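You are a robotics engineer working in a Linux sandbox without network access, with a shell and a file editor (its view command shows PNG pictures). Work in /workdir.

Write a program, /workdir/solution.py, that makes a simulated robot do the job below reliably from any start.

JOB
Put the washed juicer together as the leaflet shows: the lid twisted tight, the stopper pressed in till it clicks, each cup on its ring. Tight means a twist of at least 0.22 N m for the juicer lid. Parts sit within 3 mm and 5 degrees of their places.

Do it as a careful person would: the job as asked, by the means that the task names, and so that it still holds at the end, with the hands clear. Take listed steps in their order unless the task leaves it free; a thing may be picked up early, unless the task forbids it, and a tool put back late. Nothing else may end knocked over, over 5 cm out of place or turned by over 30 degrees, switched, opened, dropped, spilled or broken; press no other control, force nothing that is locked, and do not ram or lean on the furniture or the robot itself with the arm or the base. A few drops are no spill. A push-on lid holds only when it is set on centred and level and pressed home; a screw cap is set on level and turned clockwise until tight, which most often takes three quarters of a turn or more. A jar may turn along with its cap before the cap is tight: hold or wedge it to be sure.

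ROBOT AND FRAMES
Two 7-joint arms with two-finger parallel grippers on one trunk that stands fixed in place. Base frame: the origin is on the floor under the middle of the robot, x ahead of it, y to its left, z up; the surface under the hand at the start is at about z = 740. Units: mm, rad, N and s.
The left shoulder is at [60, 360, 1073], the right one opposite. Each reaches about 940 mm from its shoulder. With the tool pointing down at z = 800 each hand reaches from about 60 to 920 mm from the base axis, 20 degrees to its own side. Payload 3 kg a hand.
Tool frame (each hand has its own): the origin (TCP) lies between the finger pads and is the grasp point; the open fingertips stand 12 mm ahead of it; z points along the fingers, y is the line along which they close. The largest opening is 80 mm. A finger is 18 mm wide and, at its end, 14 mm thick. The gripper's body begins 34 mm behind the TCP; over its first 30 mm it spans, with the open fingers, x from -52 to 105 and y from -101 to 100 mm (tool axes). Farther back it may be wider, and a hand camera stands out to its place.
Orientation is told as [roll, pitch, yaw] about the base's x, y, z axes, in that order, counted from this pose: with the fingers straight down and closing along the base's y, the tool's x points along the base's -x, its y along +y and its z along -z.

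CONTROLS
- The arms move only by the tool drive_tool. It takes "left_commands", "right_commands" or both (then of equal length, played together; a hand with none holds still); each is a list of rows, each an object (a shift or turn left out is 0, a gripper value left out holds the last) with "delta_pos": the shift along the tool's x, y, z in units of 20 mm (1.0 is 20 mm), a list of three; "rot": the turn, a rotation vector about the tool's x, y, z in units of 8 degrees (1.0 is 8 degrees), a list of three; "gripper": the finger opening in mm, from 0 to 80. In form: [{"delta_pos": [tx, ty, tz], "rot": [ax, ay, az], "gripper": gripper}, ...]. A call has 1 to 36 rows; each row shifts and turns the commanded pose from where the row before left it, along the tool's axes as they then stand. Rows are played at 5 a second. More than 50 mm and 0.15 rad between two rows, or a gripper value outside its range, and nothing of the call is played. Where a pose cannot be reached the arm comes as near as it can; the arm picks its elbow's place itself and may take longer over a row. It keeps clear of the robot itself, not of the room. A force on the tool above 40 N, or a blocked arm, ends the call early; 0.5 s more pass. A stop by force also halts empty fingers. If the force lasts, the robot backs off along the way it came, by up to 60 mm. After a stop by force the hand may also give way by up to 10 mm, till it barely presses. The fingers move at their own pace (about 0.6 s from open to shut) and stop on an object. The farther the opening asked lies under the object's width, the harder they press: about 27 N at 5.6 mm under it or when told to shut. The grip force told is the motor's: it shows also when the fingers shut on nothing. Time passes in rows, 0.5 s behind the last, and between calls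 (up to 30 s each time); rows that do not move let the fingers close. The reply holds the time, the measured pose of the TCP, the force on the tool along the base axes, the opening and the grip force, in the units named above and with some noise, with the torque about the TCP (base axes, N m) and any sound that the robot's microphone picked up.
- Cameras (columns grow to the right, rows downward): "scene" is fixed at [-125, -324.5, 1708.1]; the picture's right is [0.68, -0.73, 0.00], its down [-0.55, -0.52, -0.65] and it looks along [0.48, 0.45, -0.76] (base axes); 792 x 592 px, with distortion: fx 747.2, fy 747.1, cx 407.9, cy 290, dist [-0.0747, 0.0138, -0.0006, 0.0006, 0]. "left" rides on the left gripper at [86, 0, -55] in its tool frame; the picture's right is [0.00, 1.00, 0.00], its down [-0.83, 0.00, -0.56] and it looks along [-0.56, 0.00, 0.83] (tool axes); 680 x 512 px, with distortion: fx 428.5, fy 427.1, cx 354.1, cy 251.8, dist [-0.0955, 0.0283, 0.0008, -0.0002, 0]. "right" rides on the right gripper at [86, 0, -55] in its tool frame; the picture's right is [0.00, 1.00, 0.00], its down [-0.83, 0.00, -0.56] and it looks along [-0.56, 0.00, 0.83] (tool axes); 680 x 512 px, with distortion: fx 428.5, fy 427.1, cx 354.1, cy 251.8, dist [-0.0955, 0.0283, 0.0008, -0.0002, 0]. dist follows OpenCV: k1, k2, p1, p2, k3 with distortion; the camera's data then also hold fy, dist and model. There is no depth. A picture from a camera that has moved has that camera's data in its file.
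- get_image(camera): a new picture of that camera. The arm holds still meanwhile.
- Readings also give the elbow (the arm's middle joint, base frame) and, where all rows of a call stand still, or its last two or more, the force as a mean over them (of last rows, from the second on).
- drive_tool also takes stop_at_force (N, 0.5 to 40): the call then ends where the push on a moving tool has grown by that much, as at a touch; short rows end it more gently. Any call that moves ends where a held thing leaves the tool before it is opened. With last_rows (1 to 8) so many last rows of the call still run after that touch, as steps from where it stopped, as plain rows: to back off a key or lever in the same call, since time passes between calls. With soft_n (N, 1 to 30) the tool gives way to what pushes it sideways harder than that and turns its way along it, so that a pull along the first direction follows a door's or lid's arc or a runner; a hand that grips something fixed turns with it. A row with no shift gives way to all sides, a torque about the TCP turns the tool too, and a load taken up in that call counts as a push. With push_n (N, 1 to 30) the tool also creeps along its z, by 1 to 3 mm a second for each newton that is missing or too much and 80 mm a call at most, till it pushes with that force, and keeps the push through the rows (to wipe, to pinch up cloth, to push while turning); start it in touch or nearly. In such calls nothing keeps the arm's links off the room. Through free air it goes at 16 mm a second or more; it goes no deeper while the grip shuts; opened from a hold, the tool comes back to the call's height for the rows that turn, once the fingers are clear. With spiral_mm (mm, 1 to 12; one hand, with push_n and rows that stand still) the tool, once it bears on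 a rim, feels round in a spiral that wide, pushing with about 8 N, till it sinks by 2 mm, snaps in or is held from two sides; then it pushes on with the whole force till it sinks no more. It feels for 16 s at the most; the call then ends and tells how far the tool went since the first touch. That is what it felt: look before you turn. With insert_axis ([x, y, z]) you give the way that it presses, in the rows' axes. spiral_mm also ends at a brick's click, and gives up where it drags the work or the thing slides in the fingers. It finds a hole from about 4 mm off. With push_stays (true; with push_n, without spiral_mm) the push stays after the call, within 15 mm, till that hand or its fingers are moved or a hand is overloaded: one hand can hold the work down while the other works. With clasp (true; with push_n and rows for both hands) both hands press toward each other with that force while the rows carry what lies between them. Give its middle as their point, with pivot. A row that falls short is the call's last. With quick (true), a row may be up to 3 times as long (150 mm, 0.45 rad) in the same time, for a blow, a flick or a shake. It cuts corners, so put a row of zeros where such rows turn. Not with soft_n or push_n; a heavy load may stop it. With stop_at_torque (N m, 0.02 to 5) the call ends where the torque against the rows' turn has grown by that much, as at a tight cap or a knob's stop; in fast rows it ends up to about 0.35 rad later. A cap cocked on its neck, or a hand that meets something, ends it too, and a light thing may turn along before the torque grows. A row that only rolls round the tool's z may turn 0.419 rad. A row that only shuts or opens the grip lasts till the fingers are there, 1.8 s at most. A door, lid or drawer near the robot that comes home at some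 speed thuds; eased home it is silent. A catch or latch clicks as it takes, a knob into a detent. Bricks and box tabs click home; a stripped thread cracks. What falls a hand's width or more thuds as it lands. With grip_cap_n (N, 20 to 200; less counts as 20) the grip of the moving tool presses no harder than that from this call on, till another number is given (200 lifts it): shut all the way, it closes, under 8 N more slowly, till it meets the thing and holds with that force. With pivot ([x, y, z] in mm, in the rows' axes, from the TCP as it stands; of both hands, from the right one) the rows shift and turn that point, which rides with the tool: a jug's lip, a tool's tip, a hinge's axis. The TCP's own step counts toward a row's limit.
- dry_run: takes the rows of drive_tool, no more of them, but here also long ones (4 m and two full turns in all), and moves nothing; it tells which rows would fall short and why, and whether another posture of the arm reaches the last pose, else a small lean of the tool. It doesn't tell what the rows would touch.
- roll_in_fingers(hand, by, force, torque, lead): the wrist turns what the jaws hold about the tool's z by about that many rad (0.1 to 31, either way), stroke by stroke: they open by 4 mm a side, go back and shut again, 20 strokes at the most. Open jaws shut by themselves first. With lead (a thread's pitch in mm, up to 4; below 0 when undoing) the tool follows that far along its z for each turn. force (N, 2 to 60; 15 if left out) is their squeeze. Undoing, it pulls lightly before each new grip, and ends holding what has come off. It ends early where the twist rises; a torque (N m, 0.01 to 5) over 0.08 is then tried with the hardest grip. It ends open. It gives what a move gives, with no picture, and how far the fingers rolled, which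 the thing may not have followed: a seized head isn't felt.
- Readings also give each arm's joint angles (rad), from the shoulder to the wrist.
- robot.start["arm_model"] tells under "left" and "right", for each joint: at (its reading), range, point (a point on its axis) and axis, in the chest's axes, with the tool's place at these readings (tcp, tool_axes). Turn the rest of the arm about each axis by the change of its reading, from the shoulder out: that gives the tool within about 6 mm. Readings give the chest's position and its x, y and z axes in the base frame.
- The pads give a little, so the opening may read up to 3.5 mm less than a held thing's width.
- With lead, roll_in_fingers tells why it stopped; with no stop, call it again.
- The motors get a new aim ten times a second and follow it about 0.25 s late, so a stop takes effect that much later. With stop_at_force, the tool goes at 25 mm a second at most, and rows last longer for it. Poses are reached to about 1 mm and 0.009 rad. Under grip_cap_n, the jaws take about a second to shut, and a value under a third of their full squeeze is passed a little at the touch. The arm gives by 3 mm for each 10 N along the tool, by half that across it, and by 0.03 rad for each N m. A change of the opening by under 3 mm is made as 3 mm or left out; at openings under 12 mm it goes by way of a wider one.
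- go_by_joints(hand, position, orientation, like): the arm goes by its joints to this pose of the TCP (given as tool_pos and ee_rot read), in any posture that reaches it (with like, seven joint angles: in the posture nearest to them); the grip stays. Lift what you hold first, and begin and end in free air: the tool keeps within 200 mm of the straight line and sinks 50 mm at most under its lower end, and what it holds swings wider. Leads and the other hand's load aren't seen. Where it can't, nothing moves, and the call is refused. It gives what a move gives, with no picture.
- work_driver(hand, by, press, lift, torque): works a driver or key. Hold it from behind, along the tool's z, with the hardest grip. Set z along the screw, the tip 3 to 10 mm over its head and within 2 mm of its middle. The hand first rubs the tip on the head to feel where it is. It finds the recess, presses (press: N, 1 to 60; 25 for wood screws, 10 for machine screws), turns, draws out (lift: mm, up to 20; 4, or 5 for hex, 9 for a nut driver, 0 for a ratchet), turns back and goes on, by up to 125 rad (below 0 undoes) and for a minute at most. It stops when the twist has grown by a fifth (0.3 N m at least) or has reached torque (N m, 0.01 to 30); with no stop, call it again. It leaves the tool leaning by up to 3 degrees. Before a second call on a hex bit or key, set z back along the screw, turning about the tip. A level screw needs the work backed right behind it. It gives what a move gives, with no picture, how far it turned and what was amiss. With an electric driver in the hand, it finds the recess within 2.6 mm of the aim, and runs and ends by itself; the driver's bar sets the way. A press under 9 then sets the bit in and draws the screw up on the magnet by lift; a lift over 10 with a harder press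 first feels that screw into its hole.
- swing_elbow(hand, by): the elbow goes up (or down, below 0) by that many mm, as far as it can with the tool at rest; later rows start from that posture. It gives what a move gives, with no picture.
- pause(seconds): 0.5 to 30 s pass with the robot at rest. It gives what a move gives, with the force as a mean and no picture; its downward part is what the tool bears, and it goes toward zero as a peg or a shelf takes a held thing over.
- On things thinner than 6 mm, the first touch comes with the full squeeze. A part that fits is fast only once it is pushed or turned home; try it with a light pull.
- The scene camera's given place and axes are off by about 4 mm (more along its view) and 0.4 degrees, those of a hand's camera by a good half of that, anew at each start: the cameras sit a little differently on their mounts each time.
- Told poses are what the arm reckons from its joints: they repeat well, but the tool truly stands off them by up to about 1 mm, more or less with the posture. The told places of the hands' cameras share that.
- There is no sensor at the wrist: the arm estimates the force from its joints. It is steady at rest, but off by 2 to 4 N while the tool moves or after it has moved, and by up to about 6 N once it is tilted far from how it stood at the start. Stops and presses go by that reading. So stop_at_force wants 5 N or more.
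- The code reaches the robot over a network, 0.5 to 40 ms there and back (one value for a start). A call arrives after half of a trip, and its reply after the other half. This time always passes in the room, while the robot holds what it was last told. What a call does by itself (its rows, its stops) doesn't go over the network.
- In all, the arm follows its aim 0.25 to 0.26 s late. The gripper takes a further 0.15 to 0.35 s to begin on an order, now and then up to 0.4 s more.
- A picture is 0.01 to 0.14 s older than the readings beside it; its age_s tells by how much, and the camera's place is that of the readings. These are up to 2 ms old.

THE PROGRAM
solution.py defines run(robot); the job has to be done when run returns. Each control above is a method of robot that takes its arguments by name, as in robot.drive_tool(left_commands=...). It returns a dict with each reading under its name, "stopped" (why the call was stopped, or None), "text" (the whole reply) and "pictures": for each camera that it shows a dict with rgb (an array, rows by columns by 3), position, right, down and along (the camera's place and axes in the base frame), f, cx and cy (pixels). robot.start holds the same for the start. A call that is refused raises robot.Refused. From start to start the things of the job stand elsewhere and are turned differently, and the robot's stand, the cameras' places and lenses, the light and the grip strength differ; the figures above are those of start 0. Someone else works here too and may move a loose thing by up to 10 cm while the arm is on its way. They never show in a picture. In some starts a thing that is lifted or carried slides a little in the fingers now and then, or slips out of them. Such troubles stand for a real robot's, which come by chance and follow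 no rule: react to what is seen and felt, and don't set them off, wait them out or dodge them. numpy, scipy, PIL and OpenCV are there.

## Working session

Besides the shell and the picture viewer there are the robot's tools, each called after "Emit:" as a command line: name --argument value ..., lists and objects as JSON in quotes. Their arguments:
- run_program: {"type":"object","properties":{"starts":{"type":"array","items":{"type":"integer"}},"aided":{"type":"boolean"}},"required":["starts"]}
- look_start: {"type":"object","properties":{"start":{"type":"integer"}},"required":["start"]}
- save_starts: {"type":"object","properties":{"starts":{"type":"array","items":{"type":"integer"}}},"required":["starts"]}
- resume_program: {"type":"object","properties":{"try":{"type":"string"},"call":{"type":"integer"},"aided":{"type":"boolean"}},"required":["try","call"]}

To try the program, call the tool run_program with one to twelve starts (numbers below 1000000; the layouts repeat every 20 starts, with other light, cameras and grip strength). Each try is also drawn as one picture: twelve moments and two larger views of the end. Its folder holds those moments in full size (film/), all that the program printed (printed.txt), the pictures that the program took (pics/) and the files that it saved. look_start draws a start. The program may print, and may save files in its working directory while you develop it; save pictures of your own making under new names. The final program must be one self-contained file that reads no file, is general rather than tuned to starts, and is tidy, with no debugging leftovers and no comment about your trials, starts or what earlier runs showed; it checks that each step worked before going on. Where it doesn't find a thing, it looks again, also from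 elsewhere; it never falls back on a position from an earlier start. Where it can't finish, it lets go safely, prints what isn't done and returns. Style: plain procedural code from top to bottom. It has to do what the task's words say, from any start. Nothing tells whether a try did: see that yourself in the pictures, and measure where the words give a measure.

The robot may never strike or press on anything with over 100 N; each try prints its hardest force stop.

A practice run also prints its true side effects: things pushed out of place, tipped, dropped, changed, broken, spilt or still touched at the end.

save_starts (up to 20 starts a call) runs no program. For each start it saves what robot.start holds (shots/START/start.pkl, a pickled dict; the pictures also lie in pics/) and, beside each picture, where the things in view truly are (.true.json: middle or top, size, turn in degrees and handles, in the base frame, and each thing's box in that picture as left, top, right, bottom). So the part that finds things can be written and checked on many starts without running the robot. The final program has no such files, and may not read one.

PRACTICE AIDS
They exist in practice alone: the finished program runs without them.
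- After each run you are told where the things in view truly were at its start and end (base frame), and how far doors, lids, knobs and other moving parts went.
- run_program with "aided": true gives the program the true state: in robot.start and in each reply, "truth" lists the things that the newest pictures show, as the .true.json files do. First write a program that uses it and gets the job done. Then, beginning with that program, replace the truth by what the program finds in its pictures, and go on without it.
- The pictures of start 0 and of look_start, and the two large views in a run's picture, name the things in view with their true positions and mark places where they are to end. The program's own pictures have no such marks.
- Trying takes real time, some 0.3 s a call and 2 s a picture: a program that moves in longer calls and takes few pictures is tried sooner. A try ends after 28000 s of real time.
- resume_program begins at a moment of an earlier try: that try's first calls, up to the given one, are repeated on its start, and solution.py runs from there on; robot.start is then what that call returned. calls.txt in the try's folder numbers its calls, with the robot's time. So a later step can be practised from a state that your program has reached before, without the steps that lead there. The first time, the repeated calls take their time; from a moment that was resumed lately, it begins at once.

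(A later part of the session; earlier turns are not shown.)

Emit:
run_program --starts '[213,219,220,221]' --aided true

```text
start 213: the program ran to its end; ended at 1383 s after 1004 calls; force stops 0; side effects: none; picture: runs/040_start213/film.png
truly, at the start (base frame, mm): juicer motor middle [520.0, 0.0, 803.0], turned -90.0 degrees; juicer bowl middle [691.0, 329.0, 765.0], turned -174.0 degrees; shaft seal middle [323.0, 257.0, 746.0], turned -173.0 degrees; sweeper cage middle [483.0, 238.0, 767.0], turned -130.0 degrees; juice strainer middle [372.0, 415.0, 772.0], turned 128.0 degrees; juicer auger middle [339.0, 78.0, 777.0], turned 115.0 degrees; feed hopper middle [500.0, -383.0, 762.0], turned 110.0 degrees; food pusher middle [648.0, -377.0, 784.0], turned -26.0 degrees; pulp gate middle [304.0, 153.0, 756.0], turned -103.0 degrees; juice cup middle [504.0, 364.0, 778.0], turned -119.0 degrees; pulp cup middle [368.0, -144.0, 778.0], turned 175.0 degrees; juicer lid middle [526.0, -244.0, 787.0], turned -167.0 degrees; spout stopper middle [617.0, -74.0, 752.0], turned 102.0 degrees; juicer leaflet middle [773.0, 33.0, 873.0], turned -92.0 degrees; stopper block middle [385.0, 0.0, 749.0], turned -90.0 degrees
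truly, at the end (base frame, mm): 
drops ['cage', 'gate', 'strainer']
Trouble: the cage is not in the left hand
Trouble: the strainer is not in the left hand
Trouble: the strainer is not as wide as it should be
Trouble: the strainer is not as wide as it should be
Trouble: the strainer is not as wide as it should be
Trouble: the strainer is not as wide as it should be
Trouble: the strainer is not as wide as it should be
Trouble: the left hand was stopped on its way
Trouble: the strainer is not as wide as it should be
Not done: put the strainer on, put the auger on, put the lid on, twist the lid tight, put the gate on, put the stopper on, press the stopper in, put the hopper on, put the pusher on, put the pulp cup on, put the juice cup on
calls 1004 looks 186 cpu 416

start 219: the program ran to its end; ended at 1536 s after 1135 calls; force stops 0; side effects: none; picture: runs/040_start219/film.png
truly, at the start (base frame, mm): juicer motor middle [560.0, 56.0, 803.0], turned -81.0 degrees; juicer bowl middle [681.0, 389.0, 765.0], turned -8.0 degrees; shaft seal middle [309.0, 1.0, 746.0], turned -100.0 degrees; sweeper cage middle [462.0, 287.0, 767.0], turned -7.0 degrees; juice strainer middle [331.0, 274.0, 772.0], turned -83.0 degrees; juicer auger middle [393.0, -256.0, 777.0], turned 169.0 degrees; feed hopper middle [657.0, -364.0, 762.0], turned 133.0 degrees; food pusher middle [397.0, -46.0, 784.0], turned -91.0 degrees; pulp gate middle [293.0, -326.0, 756.0], turned 136.0 degrees; juice cup middle [493.0, 429.0, 778.0], turned -28.0 degrees; pulp cup middle [419.0, -409.0, 778.0], turned -98.0 degrees; juicer lid middle [540.0, -192.0, 787.0], turned 23.0 degrees; spout stopper middle [662.0, 277.0, 752.0], turned 50.0 degrees; stopper block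 middle [385.0, 50.0, 749.0], turned -90.0 degrees; juicer leaflet middle [788.0, 12.0, 873.0], turned -95.0 degrees
truly, at the end (base frame, mm): juicer motor middle [560.0, 56.0, 803.0], turned -81.0 degrees; juicer bowl middle [555.0, 59.0, 860.0], turned -83.0 degrees; sweeper cage middle [559.0, 56.0, 866.0], turned -44.0 degrees; juice strainer middle [559.0, 57.0, 871.0], turned -124.0 degrees; juicer auger middle [560.0, 56.0, 885.0], turned 159.0 degrees; feed hopper middle [560.0, 56.0, 980.0], turned -133.0 degrees; food pusher middle [559.0, 56.0, 972.0], turned -48.0 degrees; pulp gate middle [570.0, -25.0, 864.0], turned 96.0 degrees; juice cup middle [544.0, 154.0, 785.0], turned 105.0 degrees; pulp cup middle [576.0, -42.0, 785.0], turned 136.0 degrees; juicer lid middle [560.0, 56.0, 922.0], turned -149.0 degrees; spout stopper middle [548.0, 144.0, 865.0], turned 45.0 degrees
drops ['pusher', 'gate', 'hopper']
Trouble: the seal is not in the left hand
Trouble: the gate is not in the right hand
Trouble: the gate is not where it was
Trouble: the hopper is not in the right hand
Trouble: the pusher is not in the left hand
The juicer is put together.
calls 1135 looks 172 cpu 327

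start 220: the program ran to its end; ended at 646 s after 524 calls; force stops 0; side effects: none; picture: runs/040_start220/film.png
truly, at the start (base frame, mm): juicer motor middle [520.0, 150.0, 803.0], turned -90.0 degrees; juicer bowl middle [695.0, 478.0, 765.0], turned -77.0 degrees; shaft seal middle [557.0, 485.0, 746.0], turned 69.0 degrees; sweeper cage middle [353.0, 377.0, 767.0], turned 120.0 degrees; juice strainer middle [473.0, 375.0, 772.0], turned 1.0 degrees; juicer auger middle [301.0, 121.0, 777.0], turned 107.0 degrees; feed hopper middle [741.0, -275.0, 762.0], turned 156.0 degrees; food pusher middle [378.0, -80.0, 784.0], turned -86.0 degrees; pulp gate middle [559.0, 337.0, 756.0], turned -96.0 degrees; juice cup middle [609.0, 638.0, 778.0], turned -71.0 degrees; pulp cup middle [446.0, -225.0, 778.0], turned 95.0 degrees; juicer lid middle [516.0, -89.0, 787.0], turned 98.0 degrees; spout stopper middle [348.0, -168.0, 752.0], turned -92.0 degrees; juicer leaflet middle [787.0, 119.0, 873.0], turned -95.0 degrees; stopper block middle [385.0, 150.0, 749.0], turned -90.0 degrees
truly, at the end (base frame, mm): juicer motor middle [520.0, 150.0, 803.0], turned -90.0 degrees; juicer bowl middle [516.0, 154.0, 860.0], turned -90.0 degrees; shaft seal middle [519.0, 151.0, 842.0], turned 69.0 degrees; sweeper cage middle [520.0, 151.0, 866.0], turned 19.0 degrees; juice strainer middle [490.0, 334.0, 773.0], turned 33.0 degrees; juicer auger middle [301.0, 121.0, 777.0], turned 107.0 degrees; feed hopper middle [741.0, -275.0, 762.0], turned 156.0 degrees; food pusher middle [378.0, -80.0, 784.0], turned -86.0 degrees; pulp gate middle [559.0, 337.0, 756.0], turned -96.0 degrees; juice cup middle [609.0, 638.0, 778.0], turned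 -71.0 degrees; pulp cup middle [446.0, -225.0, 778.0], turned 95.0 degrees; juicer lid middle [516.0, -89.0, 787.0], turned 98.0 degrees; spout stopper middle [348.0, -168.0, 752.0], turned -92.0 degrees; stopper block middle [385.0, 150.0, 749.0], turned -90.0 degrees; juicer leaflet middle [787.0, 119.0, 873.0], turned -95.0 degrees
drops ['pusher', 'cage', 'strainer']
Trouble: the cage is not in the left hand
Trouble: the strainer is not in the left hand
Trouble: the strainer is not to be seen
Trouble: the strainer is not as wide as it should be
Trouble twice: the strainer is not to be seen
stopped at None
calls 524 looks 118 cpu 198

start 221: the program ran to its end; ended at 391 s after 301 calls; force stops 1, the hardest at 40 N; side effects: none; picture: runs/040_start221/film.png
truly, at the start (base frame, mm): juicer motor middle [536.0, 107.0, 803.0], turned -98.0 degrees; juicer bowl middle [690.0, 415.0, 765.0], turned -118.0 degrees; shaft seal middle [336.0, -111.0, 746.0], turned 107.0 degrees; sweeper cage middle [341.0, 234.0, 767.0], turned -150.0 degrees; juice strainer middle [450.0, 390.0, 772.0], turned -52.0 degrees; juicer auger middle [302.0, 119.0, 777.0], turned 89.0 degrees; feed hopper middle [498.0, -328.0, 762.0], turned -68.0 degrees; food pusher middle [308.0, 35.0, 784.0], turned 18.0 degrees; pulp gate middle [468.0, 291.0, 756.0], turned 54.0 degrees; juice cup middle [449.0, 518.0, 778.0], turned -92.0 degrees; pulp cup middle [463.0, -204.0, 778.0], turned -43.0 degrees; juicer lid middle [612.0, -136.0, 787.0], turned 104.0 degrees; spout stopper middle [374.0, -253.0, 752.0], turned 101.0 degrees; juicer leaflet middle [802.0, 22.0, 873.0], turned -90.0 degrees; stopper block middle [385.0, 100.0, 749.0], turned -90.0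 degrees
truly, at the end (base frame, mm): juicer motor middle [536.0, 107.0, 803.0], turned -98.0 degrees; juicer bowl middle [533.0, 111.0, 860.0], turned -98.0 degrees; shaft seal middle [536.0, 108.0, 842.0], turned 106.0 degrees; sweeper cage middle [414.0, 450.0, 786.0], turned -131.0 degrees; juice strainer middle [450.0, 390.0, 772.0], turned -52.0 degrees; juicer auger middle [302.0, 118.0, 777.0], turned 90.0 degrees; feed hopper middle [498.0, -328.0, 762.0], turned -68.0 degrees; food pusher middle [308.0, 35.0, 784.0], turned 18.0 degrees; pulp gate middle [468.0, 291.0, 756.0], turned 54.0 degrees; juice cup middle [449.0, 518.0, 778.0], turned -92.0 degrees; pulp cup middle [463.0, -204.0, 778.0], turned -43.0 degrees; juicer lid middle [612.0, -136.0, 787.0], turned 104.0 degrees; spout stopper middle [374.0, -253.0, 752.0], turned 101.0 degrees
drops ['juice cup', 'hopper', 'cage']
Trouble: the bowl is not in the left hand
Trouble: the cage is not in the left hand
Trouble: the left hand was stopped on its way
Trouble: the left hand was stopped on its way
Trouble: no clear way for the left hand
Trouble: the left hand was stopped on its way
Trouble: no clear way for the left hand
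Trouble: the left hand was stopped on its way
Trouble: no clear way for the left hand
Trouble: the left hand was stopped on its way
Trouble: the left hand was stopped on its way
Not done: put the cage on, put the strainer on, put the auger on, put the lid on, twist the lid tight, put the gate on, put the stopper on, press the stopper in, put the hopper on, put the pusher on, put the pulp cup on, put the juice cup on
calls 301 looks 58 cpu 147
```

```bash
cd /workdir; d=runs/040_start213; grep -v '      \. ' $d/log.txt | grep -v travel | sed -n '/put_on cage/,$p' | cut -c1-190 | grep -vE "line_up|fit bowl" | head -130
```

```text
 173  212.8 ===== put_on cage cpu 81
 173  212.8 take cage ('left', (51.5, 4, 9, 43.4), 0, -1, 0, 0)
 173  212.8 reach_for cage left
 186  226.7    fit cage q 0.63 moved [-0.3, -0.1, 0.9] yaw 0.0 tilt 0.0 ERR [0.4, -0.1, 1.4] yaw 0.0 truetilt 0 age 0
 189  231.0    fit cage q 0.55 moved [-0.9, -0.1, 0.5] yaw 0.0 tilt 0.0 ERR [-0.5, -0.2, 1.0] yaw 0.0 truetilt 0 age 0
 197  239.4 !!! DROPPED cage
 198  241.4 recover
 199  244.3 find cage
 210  254.0    search cage q 0.44 [401.9, 99.5] ERR [-0.1, 0.5, 0.5] yaw 0.0 truetilt 180 age 0
 210  254.0    fallen cage q 0.29 tilt 175 ERR [2.8, 1.3, 2.3] yaw 0.0 truetilt 180 age 0 spots [[464.0, 197.0], [418.0, 131.0], [430.0, 95.0], [386.0, 151.0], [454.0, 143.0]] cpu 11
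 224  277.5    search cage q 0.50 [401.6, 98.9] ERR [-0.4, -0.1, 0.7] yaw 0.0 truetilt 180 age 0
 224  277.5    fallen cage q 0.54 tilt 180 ERR [-0.4, -0.1, 0.9] yaw 0.0 truetilt 180 age 0 spots [[402.0, 99.0]] cpu 2
 224  277.5 move_on_table cage
 224  277.5 take cage ('left', (3.5, 4, 9, 43.4), -125, 1, 0, 0)
 224  277.5 reach_for cage left
 230  287.6    fit cage q 0.61 moved [0.5, 1.8, -1.3] yaw 0.0 tilt 179.6 ERR [0.0, 1.9, -0.5] yaw 0.0 truetilt 180 age 0
 233  291.9    fit cage q 0.67 moved [-0.7, -0.7, -0.6] yaw -0.0 tilt 179.6 ERR [-0.7, 1.0, -1.1] yaw 0.0 truetilt 180 age 0
 237  296.1 set_aside left
 247  319.4 let_go left
 249  323.1 find cage
 260  332.2    search cage q 0.13 [622.0, 288.2] ERR [8.0, 5.2, -18.4] yaw 0.0 truetilt 90 age 0
 260  332.2    fallen cage q 0.38 tilt 90 ERR [0.3, 0.3, -0.6] yaw 0.0 truetilt 90 age 0 spots [[593.0, 282.0], [611.0, 264.0], [631.0, 296.0], [579.0, 284.0], [619.0, 332.0]] cpu 12
 274  356.5    search cage q 0.08 [623.9, 291.1] ERR [9.9, 8.1, -18.6] yaw 0.0 truetilt 90 age 0
 274  356.5    fallen cage q 0.29 tilt 90 ERR [-0.6, -0.1, -0.1] yaw 0.0 truetilt 90 age 0 spots [[614.0, 283.0]] cpu 3
 330  406.0    search cage q 0.17 [532.2, -256.3] ERR [-81.8, -539.3, -18.0] yaw 0.0 truetilt 90 age 0
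 330  406.0    fallen cage q 0.36 tilt 90 ERR [0.2, 0.4, -0.5] yaw 0.0 truetilt 90 age 0 spots [[602.0, 268.0], [570.0, 288.0], [638.0, 280.0], [602.0, 308.0]] cpu 15
 350  445.0    search cage q 0.07 [621.9, 293.4] ERR [7.9, 10.4, -19.1] yaw 0.0 truetilt 90 age 0
 350  445.0    fallen cage q 0.29 tilt 90 ERR [-0.1, -0.4, 0.3] yaw 0.0 truetilt 90 age 0 spots [[614.0, 283.0]] cpu 3
 350  445.0 move_on_table cage
 350  445.0 take cage ('left', (51.5, 4, 9, 43.4), -50, -1, 0, 0)
 350  445.0 reach_for cage left
 357  457.4    fit cage q 0.48 moved [-0.4, -0.9, -2.5] yaw 178.3 tilt 89.6 ERR [-0.5, -1.3, -2.0] yaw 0.0 truetilt 90 age 0
 360  461.8    fit cage q 0.47 moved [-0.5, 0.2, -0.4] yaw -0.4 tilt 89.9 ERR [-0.8, -1.3, -2.5] yaw 0.0 truetilt 90 age 0
 364  465.9 set_aside left
 369  472.7    fit cage q 0.58 moved [1.7, 1.2, 2.0] yaw -0.1 tilt 3.9 ERR [0.2, -0.6, -0.1] yaw 0.0 truetilt 4 age 0
 374  479.4 let_go left
 376  482.8 find cage
 388  492.5    search cage q 0.74 [545.6, 217.9] ERR [0.6, -0.1, 0.3] yaw 0.0 truetilt 0 age 0
 388  492.5    fallen cage q 0.40 tilt 180 ERR [0.7, 0.0, -4.5] yaw 0.0 truetilt 0 age 0 spots [[545.0, 217.0], [507.0, 195.0], [555.0, 251.0], [547.0, 199.0], [523.0, 231.0]] cpu 11
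 402  515.3    search cage q 0.39 [545.0, 217.2] ERR [-0.0, -0.8, 2.5] yaw 0.0 truetilt 0 age 0
 402  515.3    fallen cage q 0.27 tilt 179 ERR [-0.0, -0.3, -2.1] yaw 0.0 truetilt 0 age 0 spots [[546.0, 218.0]] cpu 2
 402  515.3 take cage ('left', (51.5, 4, 9, 43.4), 0, 1, 0, 0)
 402  515.3 reach_for cage left
 407  523.3    fit cage q 0.72 moved [0.0, 0.8, -2.2] yaw 0.0 tilt 0.0 ERR [-0.1, 0.0, 0.4] yaw 0.0 truetilt 0 age 0
 410  527.6    fit cage q 0.66 moved [0.0, -0.4, -2.1] yaw 0.0 tilt 0.0 ERR [-0.0, -0.4, 0.5] yaw 0.0 truetilt 0 age 0
 418  534.8    fit cage q 0.70 moved [1.1, 0.7, -2.5] yaw 0.0 tilt 1.2 ERR [0.0, 0.0, -0.0] yaw 0.0 truetilt 1 age 0
 418  534.8 lower left cage
 422  538.1    fit cage q 0.71 moved [0.0, 0.1, -0.2] yaw 0.0 tilt 0.1 ERR [0.7, -0.0, -0.5] yaw 0.0 truetilt 1 age 0
 428  546.9 let_go left
 430  551.5 check_seated left cage
 431  551.5    fit cage q 0.78 moved [0.7, -0.5, -0.8] yaw -0.0 tilt 0.5 ERR [0.0, -0.6, -0.3] yaw 0.0 truetilt 0 age 0
 431  551.5 ===== put_on strainer cpu 174
 431  551.5 take strainer ('left', (59.5, 3, 9, 37.8), 0, -1, 0, 0)
 431  551.5 reach_for strainer left
 438  558.4    fit strainer q 0.81 moved [-0.7, -0.6, 1.4] yaw 0.0 tilt 0.0 ERR [-0.2, -0.1, 1.2] yaw 0.0 truetilt 0 age 0
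 441  562.7    fit strainer q 0.68 moved [0.2, -0.7, 1.1] yaw 0.0 tilt 0.0 ERR [-0.0, -0.8, 0.9] yaw 0.0 truetilt 0 age 0
 449  572.0 !!! DROPPED strainer
 450  574.0 recover
 451  577.0 find strainer
 462  587.4    search strainer q 0.22 [288.0, 236.7] ERR [1.0, 12.7, -0.9] yaw 0.0 truetilt 180 age 0
 462  587.4    fallen strainer q 0.51 tilt 178 ERR [2.5, 0.9, 1.5] yaw 0.0 truetilt 180 age 0 spots [[365.0, 361.0], [277.0, 247.0], [245.0, 263.0], [281.0, 211.0], [245.0, 227.0]] cpu 11
 479  620.1    search strainer q 0.21 [273.6, 230.0] ERR [-13.4, 6.0, -0.2] yaw 0.0 truetilt 180 age 0
 479  620.1    fallen strainer q 0.46 tilt 179 ERR [0.4, -0.6, 0.9] yaw 0.0 truetilt 180 age 0 spots [[290.0, 225.0]] cpu 2
 479  620.1 move_on_table strainer
 479  620.1 take strainer ('left', (3, 49, 8, 0), -120, 0, 0, 0)
 479  620.1 reach_for strainer left
 488  637.2    fit strainer q 0.54 moved [-0.2, -0.6, 1.1] yaw -0.0 tilt 177.7 ERR [0.5, -0.8, 2.0] yaw 0.0 truetilt 180 age 0
 491  641.7    fit strainer q 0.59 moved [1.3, 1.7, 1.6] yaw 0.0 tilt 178.0 ERR [-0.1, 0.1, 3.6] yaw 0.0 truetilt 180 age 0
 495  646.4 !!! take the strainer is not as wide as it should be
 495  646.4 recover
 496  649.3 find strainer
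 509  665.6    search strainer q 0.24 [274.8, 232.2] ERR [-13.2, 9.2, -0.6] yaw 0.0 truetilt 180 age 15
 509  665.6    fallen strainer q 0.47 tilt 179 ERR [-2.3, 6.9, 0.3] yaw 0.0 truetilt 180 age 15 spots [[288.0, 224.0], [269.0, 230.0], [237.0, 246.0], [285.0, 198.0], [269.0, 266.0]] cpu 10
 528  701.4    search strainer q 0.22 [272.3, 236.2] ERR [-15.7, 13.2, -0.2] yaw 0.0 truetilt 180 age 34
 528  701.4    fallen strainer q 0.46 tilt 178 ERR [-1.8, 6.0, 1.4] yaw 0.0 truetilt 180 age 34 spots [[286.0, 230.0]] cpu 2
 528  701.4 move_on_table strainer
 528  701.4 take strainer ('left', (3, 49, 8, 0), -125, 0, 0, 0)
 528  701.4 reach_for strainer left
 537  717.8    fit strainer q 0.55 moved [-1.8, 0.2, -0.1] yaw -0.1 tilt 177.5 ERR [-2.4, 6.4, 1.3] yaw 0.0 truetilt 180 age 43
 540  722.4    fit strainer q 0.57 moved [1.0, 0.7, 0.8] yaw 0.0 tilt 178.3 ERR [-2.0, 7.0, 2.0] yaw 0.0 truetilt 180 age 46
 544  726.5 !!! take the strainer is not as wide as it should be
 544  726.5 recover
 545  729.4 find strainer
 558  745.8    search strainer q 0.24 [275.7, 231.8] ERR [-10.3, 2.8, -0.5] yaw 0.0 truetilt 180 age 15
 558  745.8    fallen strainer q 0.53 tilt 179 ERR [0.5, -0.8, 1.1] yaw 0.0 truetilt 180 age 15 spots [[286.0, 229.0], [269.0, 231.0], [237.0, 247.0], [285.0, 199.0], [237.0, 211.0]] cpu 9
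 577  779.1    search strainer q 0.21 [273.1, 235.9] ERR [-12.9, 6.9, -0.8] yaw 0.0 truetilt 180 age 34
 577  779.1    fallen strainer q 0.48 tilt 179 ERR [-0.4, -0.7, 0.9] yaw 0.0 truetilt 180 age 34 spots [[286.0, 228.0]] cpu 2
 577  779.1 move_on_table strainer
 577  779.1 shove strainer left
 588  815.8 find strainer
 602  832.5    search strainer q 0.19 [294.9, 256.5] ERR [7.9, 26.5, -0.7] yaw 0.0 truetilt 180 age 16
 602  832.5    fallen strainer q 0.50 tilt 178 ERR [25.4, 24.1, 1.9] yaw 0.0 truetilt 180 age 16 spots [[285.0, 228.0], [305.0, 258.0], [273.0, 274.0], [321.0, 226.0], [305.0, 294.0]] cpu 11
 619  861.2    search strainer q 0.15 [296.7, 260.9] ERR [9.7, 30.9, -0.2] yaw 0.0 truetilt 180 age 33
 619  861.2    fallen strainer q 0.43 tilt 178 ERR [23.4, 23.1, 1.3] yaw 0.0 truetilt 180 age 33 spots [[312.0, 254.0]] cpu 2
 619  861.2 move_on_table strainer
 619  861.2 take strainer ('left', (3, 49, 8, 0), -130, 0, 0, 0)
 619  861.2 reach_for strainer left
 625  868.9    fit strainer q 0.55 moved [-1.1, 0.9, -0.9] yaw -0.0 tilt 177.6 ERR [22.9, 23.9, 0.5] yaw 0.0 truetilt 180 age 39
 628  873.4    fit strainer q 0.42 moved [0.3, 2.2, 1.7] yaw -0.0 tilt 178.1 ERR [23.3, 25.4, 2.1] yaw 0.0 truetilt 180 age 42
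 632  878.3 !!! take the strainer is not as wide as it should be
 632  878.3 recover
 633  881.2 find strainer
 646  892.3    search strainer q 0.21 [298.9, 248.7] ERR [-11.1, -6.3, -0.3] yaw 0.0 truetilt 180 age 15
 646  892.3    fallen strainer q 0.44 tilt 178 ERR [-0.2, -1.4, 3.2] yaw 0.0 truetilt 180 age 15 spots [[309.0, 255.0], [477.0, 85.0], [293.0, 269.0], [257.0, 269.0], [225.0, 165.0]] cpu 10
 661  915.5    search strainer q 0.16 [296.6, 260.5] ERR [-13.4, 5.5, -0.7] yaw 0.0 truetilt 180 age 30
 661  915.5    fallen strainer q 0.42 tilt 179 ERR [-0.8, 0.0, 2.9] yaw 0.0 truetilt 180 age 30 spots [[310.0, 254.0]] cpu 3
 718  963.1    search strainer q 0.18 [297.0, 247.0] ERR [-13.0, -8.0, -0.9] yaw 0.0 truetilt 180 age 87
 718  963.1    fallen strainer q 0.39 tilt 176 ERR [-1.2, -0.8, -0.8] yaw 0.0 truetilt 180 age 87 spots [[298.0, 268.0], [262.0, 264.0], [914.0, 496.0], [490.0, 108.0]] cpu 14
 737  998.8    search strainer q 0.16 [296.9, 261.1] ERR [-13.1, 6.1, -0.6] yaw 0.0 truetilt 180 age 106
 737  998.8    fallen strainer q 0.43 tilt 179 ERR [-0.7, 0.1, 2.4] yaw 0.0 truetilt 180 age 106 spots [[309.0, 254.0]] cpu 2
 737  998.8 move_on_table strainer
 737  998.8 take strainer ('left', (3, 49, 8, 0), 125, 0, 0, 0)
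 737  998.8 reach_for strainer left
 746 1017.4    fit strainer q 0.51 moved [5.1, -0.9, -0.5] yaw -0.0 tilt 177.0 ERR [2.4, -0.8, 1.9] yaw 0.0 truetilt 180 age 115
 749 1021.9    fit strainer q 0.46 moved [-0.6, -0.5, -0.6] yaw -0.0 tilt 177.5 ERR [2.0, -1.1, 1.3] yaw 0.0 truetilt 180 age 118
 753 1026.2 !!! take the strainer is not as wide as it should be
 753 1026.2 recover
 754 1029.1 find strainer
 773 1048.7    search strainer q 0.17 [300.3, 257.4] ERR [-9.7, 2.4, -1.0] yaw 0.0 truetilt 180 age 21
 773 1048.7    fallen strainer q 0.40 tilt 178 ERR [-0.4, -1.4, 2.2] yaw 0.0 truetilt 180 age 21 spots [[313.0, 254.0], [481.0, 84.0], [293.0, 268.0], [257.0, 268.0], [225.0, 164.0]] cpu 7
 788 1069.3    search strainer q 0.16 [298.4, 260.3] ERR [-11.6, 5.3, -1.1] yaw 0.0 truetilt 180 age 36
 788 1069.3    fallen strainer q 0.41 tilt 179 ERR [-0.3, 0.2, 2.2] yaw 0.0 truetilt 180 age 36 spots [[310.0, 254.0]] cpu 2
 846 1118.3    search strainer q 0.16 [297.3, 250.8] ERR [-12.7, -4.2, -0.3] yaw 0.0 truetilt 180 age 94
 846 1118.3    fallen strainer q 0.39 tilt 179 ERR [-0.5, 0.2, 2.6] yaw 0.0 truetilt 180 age 94 spots [[298.0, 268.0], [262.0, 264.0], [490.0, 108.0], [918.0, 496.0]] cpu 14
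 865 1154.1    search strainer q 0.15 [299.4, 260.8] ERR [-10.6, 5.8, -1.4] yaw 0.0 truetilt 180 age 113
 865 1154.1    fallen strainer q 0.43 tilt 178 ERR [-0.8, -0.8, 2.5] yaw 0.0 truetilt 180 age 113 spots [[309.0, 255.0]] cpu 2
 865 1154.1 move_on_table strainer
 865 1154.1 shove strainer left
 874 1189.0 find strainer
 887 1201.8    search strainer q 0.22 [306.9, 275.6] ERR [-12.1, -4.4, -0.7] yaw 0.0 truetilt 180 age 0
```

```bash
cd /workdir; d=runs/040_start220; grep -v '      \. ' $d/log.txt | grep -v travel | sed -n '/put_on strainer/,$p' | cut -c1-190 | grep -vE "line_up|fit bowl" | head -60;  d=runs/040_start221; sed -n '/put_on cage/,$p' $d/log.txt | cut -c1-230 | head -110 | tail -92
```

```text
 203  259.4 ===== put_on strainer cpu 95
 203  259.4 take strainer ('left', (59.5, 3, 9, 37.8), 0, 1, 0, 0)
 203  259.4 reach_for strainer left
 208  263.9    fit strainer q 0.60 moved [-0.6, 0.1, 1.0] yaw 0.0 tilt 0.0 ERR [-0.4, -0.2, 0.8] yaw 0.0 truetilt 0 age 0
 211  268.3    fit strainer q 0.67 moved [0.7, -0.4, 0.2] yaw 0.0 tilt 0.0 ERR [0.3, -0.6, -0.1] yaw 0.0 truetilt 0 age 0
 220  278.1 !!! DROPPED strainer
 221  280.1 recover
 222  283.1 find strainer
 233  291.9    search strainer q 0.20 [483.5, 332.9] ERR [-6.5, -1.1, -2.8] yaw 0.0 truetilt 76 age 0
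 233  291.9    fallen strainer q 0.27 tilt 72 ERR [-2.0, 24.7, -4.2] yaw 0.0 truetilt 76 age 0 spots [[449.0, 373.0], [499.0, 287.0], [479.0, 355.0], [475.0, 259.0], [515.0, 319.0]] cpu 8
 245  310.4    search strainer q 0.19 [485.1, 334.3] ERR [-4.9, 0.3, -2.8] yaw 0.0 truetilt 76 age 0
 245  310.4    fallen strainer q 0.21 tilt 73 ERR [-1.9, 24.9, -4.0] yaw 0.0 truetilt 76 age 0 spots [[488.0, 359.0]] cpu 1
 300  359.3    search strainer q 0.15 [492.3, 323.6] ERR [2.3, -10.4, -2.4] yaw 0.0 truetilt 76 age 0
 300  359.3    fallen strainer q 0.33 tilt 76 ERR [-0.0, 0.1, -0.4] yaw 0.0 truetilt 76 age 0 spots [[498.0, 292.0], [498.0, 328.0], [482.0, 260.0], [482.0, 360.0]] cpu 13
 318  395.1    search strainer q 0.17 [487.4, 335.0] ERR [-2.6, 1.0, -2.2] yaw 0.0 truetilt 76 age 0
 318  395.1    fallen strainer q 0.23 tilt 76 ERR [0.8, 0.0, -1.3] yaw 0.0 truetilt 76 age 0 spots [[490.0, 334.0]] cpu 2
 318  395.1 !!! find the strainer is not to be seen
 318  395.1 recover
 319  400.0 find strainer
 329  408.5    search strainer q 0.21 [483.9, 334.0] ERR [-6.1, 0.0, -2.7] yaw 0.0 truetilt 76 age 0
 329  408.5    fallen strainer q 0.24 tilt 72 ERR [-2.3, 24.7, -3.1] yaw 0.0 truetilt 76 age 0 spots [[449.0, 373.0], [499.0, 287.0], [479.0, 355.0], [475.0, 259.0], [515.0, 319.0]] cpu 8
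 341  429.1    search strainer q 0.18 [485.5, 332.9] ERR [-4.5, -1.1, -3.0] yaw 0.0 truetilt 76 age 0
 341  429.1    fallen strainer q 0.21 tilt 73 ERR [-3.0, 25.9, -2.1] yaw 0.0 truetilt 76 age 0 spots [[488.0, 359.0]] cpu 3
 396  482.8    search strainer q 0.15 [494.3, 325.2] ERR [4.3, -8.8, -3.2] yaw 0.0 truetilt 76 age 0
 396  482.8    fallen strainer q 0.31 tilt 76 ERR [-0.6, 0.1, 0.1] yaw 0.0 truetilt 76 age 0 spots [[498.0, 292.0], [498.0, 328.0], [482.0, 260.0], [522.0, 264.0]] cpu 11
 414  515.0    search strainer q 0.17 [483.1, 336.0] ERR [-6.9, 2.0, -2.3] yaw 0.0 truetilt 76 age 0
 414  515.0    fallen strainer q 0.25 tilt 76 ERR [0.3, -0.1, -1.1] yaw 0.0 truetilt 76 age 0 spots [[489.0, 334.0]] cpu 1
 414  515.0 move_on_table strainer
 414  515.0 take strainer ('left', (3, 49, 8, 0), -85, 0, 0, 0)
 414  515.0 reach_for strainer left
 420  522.6    fit strainer q 0.37 moved [1.2, 1.3, 0.6] yaw -0.1 tilt 75.0 ERR [0.5, 0.4, -0.1] yaw 0.0 truetilt 76 age 0
 423  526.7    fit strainer q 0.39 moved [-2.1, 1.6, 0.9] yaw 0.1 tilt 75.6 ERR [-1.1, 2.4, 0.5] yaw 0.0 truetilt 76 age 0
 427  531.5 !!! take the strainer is not as wide as it should be
 427  531.5 recover
 428  534.4 find strainer
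 439  542.4    search strainer q 0.21 [484.9, 336.6] ERR [-5.1, 2.6, -1.5] yaw 0.0 truetilt 76 age 0
 439  542.4    fallen strainer q 0.28 tilt 75 ERR [-3.8, 17.8, -1.3] yaw 0.0 truetilt 76 age 0 spots [[467.0, 358.0], [501.0, 288.0], [477.0, 260.0], [505.0, 324.0], [481.0, 352.0]] cpu 8
 451  560.7    search strainer q 0.17 [481.7, 336.8] ERR [-8.3, 2.8, -1.7] yaw 0.0 truetilt 76 age 0
 451  560.7    fallen strainer q 0.21 tilt 74 ERR [-7.0, 20.3, -2.4] yaw 0.0 truetilt 76 age 0 spots [[486.0, 352.0]] cpu 1
 507  612.4    search strainer q 0.15 [494.6, 329.6] ERR [4.6, -4.4, -1.4] yaw 0.0 truetilt 76 age 0
 507  612.4    fallen strainer q 0.29 tilt 77 ERR [0.3, 0.3, 0.1] yaw 0.0 truetilt 76 age 0 spots [[498.0, 292.0], [502.0, 328.0], [482.0, 260.0], [522.0, 264.0]] cpu 12
 524  645.9    search strainer q 0.17 [485.7, 332.7] ERR [-4.3, -1.3, -1.7] yaw 0.0 truetilt 76 age 0
 524  645.9    fallen strainer q 0.24 tilt 76 ERR [1.3, 0.2, 0.1] yaw 0.0 truetilt 76 age 0 spots [[490.0, 334.0]] cpu 2
 524  645.9 !!! find the strainer is not to be seen
 177  235.1      . l 2 [377.3, 201.6, 892.9] [0.3, 23.4, 44.8] F [0.2, 0.2, 1.2] Tz 0.13 w 4.0 40.4 el 16 ey 331 q13 [-0.01, 0.36]  
 178  236.8      . l 4 [377.4, 201.6, 893.2] [0.2, 23.4, 44.7] F [0.3, 0.7, 0.8] Tz 0.19 w 29.0 0.0 el 16 ey 331 q13 [-0.01, 0.36]  
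 178  236.8 !!! DROPPED cage
 179  238.8 recover
 180  241.7      . l 5 [377.6, 201.5, 953.2] [0.2, 23.4, 44.7] F [1.0, -0.9, 0.0] Tz -0.13 w 29.0 0.1 el 31 ey 333 q13 [-0.01, 0.34]  
 180  241.7 find cage
 181  243.3      . l 1 [377.6, 201.5, 953.1] [0.3, 23.4, 44.7] F [0.9, -1.0, -0.1] Tz -0.13 w 80.0 0.1 el 31 ey 333 q13 [-0.01, 0.34]  
 183  246.5      . l 13 [316.5, 229.4, 952.8] [0.2, 21.6, -45.0] F [0.3, -1.2, 0.3] Tz 0.24 w 80.0 0.1 el 46 ey 344 q13 [0.19, 0.35]  
 184  247.2      . l 1 [314.8, 230.2, 939.3] [0.0, 22.2, -45.0] F [-0.9, -0.2, 1.5] Tz 0.11 w 80.0 0.1 el 43 ey 341 q13 [0.19, 0.36]  
 187  249.3      . l 7 [311.1, 215.5, 940.5] [-0.1, 22.2, 0.3] F [-0.3, 1.7, -1.0] Tz 0.08 w 80.0 0.1 el 45 ey 335 q13 [0.08, 0.37]  
 190  251.2      . l 6 [314.8, 202.5, 940.0] [0.1, 21.9, 45.0] F [-0.4, 1.7, 0.9] Tz 0.32 w 80.0 0.0 el 57 ey 333 q13 [0.04, 0.38]  
 191  251.2    search cage q 0.12 [291.4, 69.6] ERR [-122.6, -380.4, -18.7] yaw 0.0 truetilt 90 age 0
 191  251.2    fallen cage q 0.33 tilt 91 ERR [-188.5, -389.5, -1.6] yaw 0.0 truetilt 90 age 0 spots [[329.0, 216.0], [353.0, 46.0], [221.0, 46.0], [221.0, 86.0], [341.0, 82.0]] cpu 8
 193  263.4      . l 13 [215.1, 71.0, 940.8] [-0.3, 21.7, -45.6] F [0.0, 1.2, -0.2] Tz 0.24 w 80.0 0.0 el 55 ey 327 q13 [0.42, 0.62]  
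 194  264.4      . l 2 [214.8, 70.4, 883.4] [0.3, 22.2, -44.3] F [-1.9, 0.6, 2.5] Tz 0.11 w 80.0 0.2 el 22 ey 302 q13 [0.39, 0.66]  
 197  266.2      . l 6 [213.9, 61.0, 883.0] [-0.2, 22.2, 0.1] F [-0.5, 0.2, 0.1] Tz 0.16 w 80.0 0.1 el 31 ey 310 q13 [0.38, 0.62]  
 198  266.9      . l 1 [213.3, 60.7, 853.9] [0.3, 22.0, -0.4] F [-0.7, 0.4, 1.2] Tz 0.17 w 80.0 0.1 el 9 ey 295 q13 [0.37, 0.64]  
 201  267.8      . l 1 [212.9, 60.8, 882.4] [0.2, 21.9, -0.4] F [0.5, -0.5, -1.6] Tz 0.06 w 80.0 0.1 el 31 ey 309 q13 [0.38, 0.63]  
 202  269.6      . l 7 [215.6, 50.2, 883.5] [0.0, 22.0, 45.4] F [0.1, 0.6, 0.0] Tz 0.04 w 80.0 0.1 el 53 ey 317 q13 [0.38, 0.7]  
 203  269.6    search cage q 0.11 [206.4, 38.4] ERR [-207.6, -411.6, -18.1] yaw 0.0 truetilt 90 age 0
 203  269.6    fallen cage q 0.14 tilt 177 ERR [-204.3, -411.7, -16.7] yaw 0.0 truetilt 90 age 0 spots [[226.0, 60.0]] cpu 2
 205  273.9      . l 4 [215.5, 50.6, 1023.6] [-0.1, 21.9, 45.2] F [0.9, 0.7, -1.2] Tz 0.04 w 80.0 0.1 el 118 ey 378 q13 [0.39, 0.54]  
 206  275.6      . l 6 [388.2, 190.2, 1023.1] [-0.1, 11.2, 57.3] F [-2.7, -1.4, -0.2] Tz 0.09 w 80.0 0.0 el 61 ey 331 q13 [0.02, 0.38]  
 207  277.3      . l 6 [559.1, 329.5, 1024.8] [0.3, 0.2, 70.2] F [-1.4, -0.3, 0.2] Tz 0.1 w 80.0 0.1 el 9 ey 348 q13 [-0.26, 0.32]  
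 208  278.2      . l 2 [559.8, 329.3, 1084.6] [-0.4, -0.3, 70.2] F [-0.8, 0.2, -0.6] Tz 0.19 w 80.0 0.1 el 15 ey 343 q13 [-0.26, 0.3]  
 211  280.8      . l 10 [640.1, 340.1, 1084.2] [-0.1, 0.3, -0.2] F [-1.6, -0.4, 0.7] Tz 0.02 w 80.0 0.1 el 7 ey 363 q13 [-0.23, 0.27]  
 214  282.2      . l 3 [640.3, 340.0, 1083.8] [0.3, 21.8, -0.1] F [-1.6, 1.3, 0.8] Tz 0.16 w 80.0 0.0 el 19 ey 373 q13 [-0.19, 0.27]  
 217  283.9      . l 5 [449.2, 339.8, 1084.0] [-0.2, 27.8, -0.0] F [1.2, -0.1, 0.9] Tz 0.16 w 80.0 0.1 el 14 ey 345 q13 [-0.22, 0.25]  
 220  285.8      . l 6 [450.9, 119.2, 1083.9] [0.3, 28.4, 0.3] F [-0.2, 1.2, 0.4] Tz 0.21 w 80.0 0.1 el 1 ey 324 q13 [-0.01, 0.47]  
 223  287.5      . l 5 [640.2, 120.4, 1083.6] [-0.4, 22.1, -0.3] F [-1.1, -0.6, 0.4] Tz -0.02 w 80.0 0.1 el 41 ey 321 q13 [0.01, 0.47]  
 226  288.7      . l 3 [639.3, 121.0, 1083.8] [0.3, -0.1, -0.0] F [-0.5, -0.4, 0.0] Tz 0.21 w 80.0 0.0 el 28 ey 327 q13 [-0.03, 0.47]  
 229  292.0      . l 13 [560.2, 258.6, 1084.5] [0.0, 0.0, -90.3] F [0.3, -2.2, 0.0] Tz 0.12 w 80.0 0.2 el 15 ey 337 q13 [-0.2, 0.38]  
 230  292.0 travel left
 232  295.2      . l 13 [479.0, 359.9, 1084.0] [0.1, -0.2, 0.8] F [0.2, 0.3, -0.2] Tz 0.14 w 80.0 0.1 el 58 ey 302 q13 [-0.44, 0.41]  
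 233  296.4      . l 0 [478.8, 359.8, 1083.6] [0.1, -0.1, 0.6] F [-0.5, -0.4, 0.8] Tz 0.2 w 80.0 0.2 el 24 ey 336 q13 [-0.19, 0.18] J 
 234  297.9      . l 5 [479.8, 359.9, 1260.6] [0.1, -0.3, 0.5] F [-1.0, -0.6, -0.8] Tz -0.06 w 80.0 0.0 el 22 ey 338 q13 [-0.18, 0.14]  
 236  299.4      . r 5 [480.5, -361.0, 1085.2] [0.1, 0.3, -0.2] F [-2.1, 2.0, 1.8] Tz -0.11 w 80.0 0.0 el 17 ey -343 q13 [-0.14, 0.13]  
 237  301.9      . r 10 [560.2, -329.6, 1084.8] [-0.1, 0.1, -70.2] F [-1.1, 1.4, 1.6] Tz -0.02 w 80.0 0.0 el 15 ey -343 q13 [-0.27, 0.32]  
 240  304.6      . r 10 [639.7, -339.8, 1085.1] [-0.1, 0.0, 0.7] F [-0.9, 1.8, -0.1] Tz 0.02 w 80.0 0.0 el 7 ey -363 q13 [-0.24, 0.28]  
 243  306.6      . r 3 [639.7, -340.1, 1085.2] [-0.2, 21.8, -0.4] F [-0.2, 2.0, 0.6] Tz 0.18 w 80.0 0.1 el 20 ey -374 q13 [-0.2, 0.28]  
 246  308.3      . r 5 [449.0, -339.9, 1084.7] [0.1, 27.9, -0.3] F [1.5, 2.3, 0.5] Tz 0.22 w 80.0 0.1 el 15 ey -344 q13 [-0.23, 0.26]  
 249  310.1      . r 6 [449.5, -119.2, 1086.0] [0.0, 28.0, 0.1] F [0.2, -0.1, 0.4] Tz -0.05 w 80.0 0.1 el 2 ey -323 q13 [-0.02, 0.48]  
 252  311.7      . r 5 [640.2, -119.9, 1084.5] [0.3, 22.2, 0.3] F [-2.2, 1.9, -0.3] Tz 0.17 w 80.0 0.1 el 41 ey -321 q13 [0.0, 0.48]  
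 255  313.0      . r 3 [639.9, -119.5, 1084.4] [-0.2, 0.1, 0.0] F [-0.8, 1.4, -0.8] Tz -0.07 w 80.0 0.0 el 29 ey -328 q13 [-0.04, 0.48]  
 258  316.2      . r 13 [560.0, -261.2, 1084.9] [-0.4, -0.1, 90.2] F [-0.4, 2.4, 0.1] Tz -0.05 w 80.0 0.0 el 16 ey -336 q13 [-0.21, 0.39]  
 259  316.2    search cage q 0.16 [605.9, -120.0] ERR [191.9, -570.0, -18.5] yaw 0.0 truetilt 90 age 0
 259  316.2    fallen cage q 0.27 tilt 90 ERR [-1.0, 0.6, -0.1] yaw 0.0 truetilt 90 age 0 spots [[390.0, 456.0], [938.0, -420.0], [626.0, 736.0], [626.0, 688.0]] cpu 5
 259  316.2 travel right
 261  328.2      . r 13 [479.0, -359.2, 1085.4] [0.1, 0.0, -0.4] F [-0.1, 3.1, 0.4] Tz 0.05 w 80.0 0.0 el 59 ey -301 q13 [-0.45, 0.42]  
 262  329.4      . r 0 [479.2, -359.1, 1085.9] [0.0, 0.0, -0.2] F [-0.6, 0.9, 1.2] Tz 0.01 w 80.0 0.1 el 24 ey -336 q13 [-0.19, 0.18] J 
 263  331.0      . r 5 [479.9, -360.6, 1259.8] [0.0, 0.0, -0.1] F [0.0, 0.1, -0.8] Tz -0.08 w 80.0 0.0 el 22 ey -338 q13 [-0.19, 0.14]  
 265  332.1      . l 3 [480.0, 360.1, 1142.0] [0.1, 0.0, 0.3] F [0.3, 0.3, 0.8] Tz 0.36 w 80.0 0.1 el 22 ey 338 q13 [-0.17, 0.15]  
 266  333.2      . l 3 [479.9, 359.4, 1023.6] [0.1, -0.1, 0.2] F [-0.2, 0.3, 0.7] Tz 0.1 w 80.0 0.1 el 17 ey 343 q13 [-0.16, 0.16]  
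 267  335.1      . l 7 [403.1, 461.6, 1021.9] [-0.2, 21.8, -45.2] F [0.4, -1.9, 0.2] Tz 0.01 w 80.0 0.0 el 5 ey 349 q13 [-0.18, 0.04]  
 268  336.5      . l 4 [401.9, 460.9, 883.5] [0.3, 22.0, -44.7] F [0.2, -0.7, 1.1] Tz 0.11 w 80.0 0.2 el 1 ey 369 q13 [-0.21, 0.03]  
 271  338.6      . l 7 [398.7, 450.5, 883.2] [-0.1, 22.0, 0.1] F [1.0, 0.2, 1.4] Tz 0.23 w 80.0 0.1 el 1 ey 376 q13 [-0.23, 0.0]  
 274  340.7      . l 7 [402.6, 440.3, 883.2] [0.2, 21.8, 45.1] F [-0.8, 0.7, 1.5] Tz -0.03 w 80.0 0.0 el 1 ey 381 q13 [-0.26, -0.03]  
 275  340.7    search cage q 0.13 [420.7, 444.5] ERR [6.7, -5.5, -18.5] yaw 0.0 truetilt 90 age 0
 275  340.7    fallen cage q 0.29 tilt 90 ERR [-0.6, 0.5, -0.7] yaw 0.0 truetilt 90 age 0 spots [[413.0, 451.0]] cpu 3
 275  340.7 move_on_table cage
 275  340.7 take cage ('left', (51.5, 4, 9, 43.4), -35, 1, 0, 0)
 275  340.7 reach_for cage left
 276  347.1      . l 1 [402.6, 440.4, 883.2] [0.2, 21.8, 44.9] F [-0.8, 0.5, 1.5] Tz -0.03 w 24.8 0.0 el 1 ey 381 q13 [-0.26, -0.03]  
 276  347.1 travel left
 278  348.1      . l 2 [359.0, 459.0, 882.9] [0.0, 21.8, 44.9] F [1.4, -0.2, 0.5] Tz -0.04 w 24.8 0.0 el 4 ey 378 q13 [-0.31, -0.08]  
 279  350.2      . l 14 [359.3, 456.6, 884.0] [0.5, 37.8, 90.2] F [0.6, 0.8, 0.3] Tz 0.04 w 24.8 0.2 el 6 ey 393 q13 [-0.38, -0.19]  the left wrist leant on something, up to 26 N | stops so far: 1 | stopped in row 9 (left hand): t
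 279  350.2 !!! travel the left hand was stopped on its way
 279  350.2 recover
 280  352.6      . l 5 [359.1, 456.5, 925.8] [0.5, 37.7, 90.1] F [-0.7, 0.1, -1.6] Tz -0.2 w 24.8 0.0 el 13 ey 377 q13 [-0.39, -0.19]  the left wrist leant on something, up to 19 N | stops so far: 2 | stopped in row 5 (left hand):
 280  352.6 move_on_table cage
 280  352.6 take cage ('left', (51.5, 4, 9, 43.4), -35, 1, 0, 0)
 280  352.6 reach_for cage left
 280  352.6 travel left
 282  354.8      . l 2 [359.2, 456.4, 914.1] [0.5, 37.8, 90.1] F [1.7, -0.1, -0.9] Tz -0.13 w 24.8 0.1 el 12 ey 382 q13 [-0.39, -0.19]  the left wrist leant on something, up to 24 N | stops so far: 3 | stopped in row 2 (left hand)
 282  354.8 !!! travel the left hand was stopped on its way
 282  354.8 recover
 283  356.7      . l 5 [359.1, 456.2, 941.5] [0.5, 37.7, 90.1] F [0.1, 0.2, -2.5] Tz -0.16 w 24.8 0.1 el 17 ey 372 q13 [-0.4, -0.19]  the left wrist leant on something, up to 19 N | stops so far: 4 | stopped in row 3 (left hand): 
 283  356.7 move_on_table cage
 283  356.7 take cage ('left', (51.5, 4, 9, 43.4), 35, -1, 0, 0)
 283  356.7 reach_for cage left
 283  356.7 travel left
 283  356.7 !!! travel no clear way for the left hand
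 283  356.7 recover
 284  364.1      . l 5 [358.3, 455.5, 975.8] [0.5, 37.7, 90.1] F [0.0, -0.9, -1.9] Tz -0.01 w 24.8 0.1 el 21 ey 360 q13 [-0.41, -0.18]  the left wrist leant on something, up to 20 N | stops so far: 5 | stopped in row 4 (left hand)
 284  364.1 move_on_table cage
 284  364.1 take cage ('left', (51.5, 4, 9, 43.4), -35, 1, 0, 0)
 284  364.1 reach_for cage left
 284  364.1 travel left
 286  366.2      . l 3 [357.9, 455.4, 884.4] [0.5, 37.9, 90.0] F [0.6, 0.5, 1.0] Tz 0.08 w 24.8 0.1 el 6 ey 392 q13 [-0.37, -0.2]  stops so far: 5
 287  367.1      . l 7 [356.0, 453.2, 884.1] [0.6, 38.8, 92.3] F [1.4, -0.3, -0.7] Tz -0.16 w 24.8 0.1 el 7 ey 392 q13 [-0.37, -0.2]  the left wrist leant on something, up to 28 N | stops so far: 6 | stopped in row 2 (left hand): 
 287  367.1 !!! travel the left hand was stopped on its way
 287  367.1 recover
```

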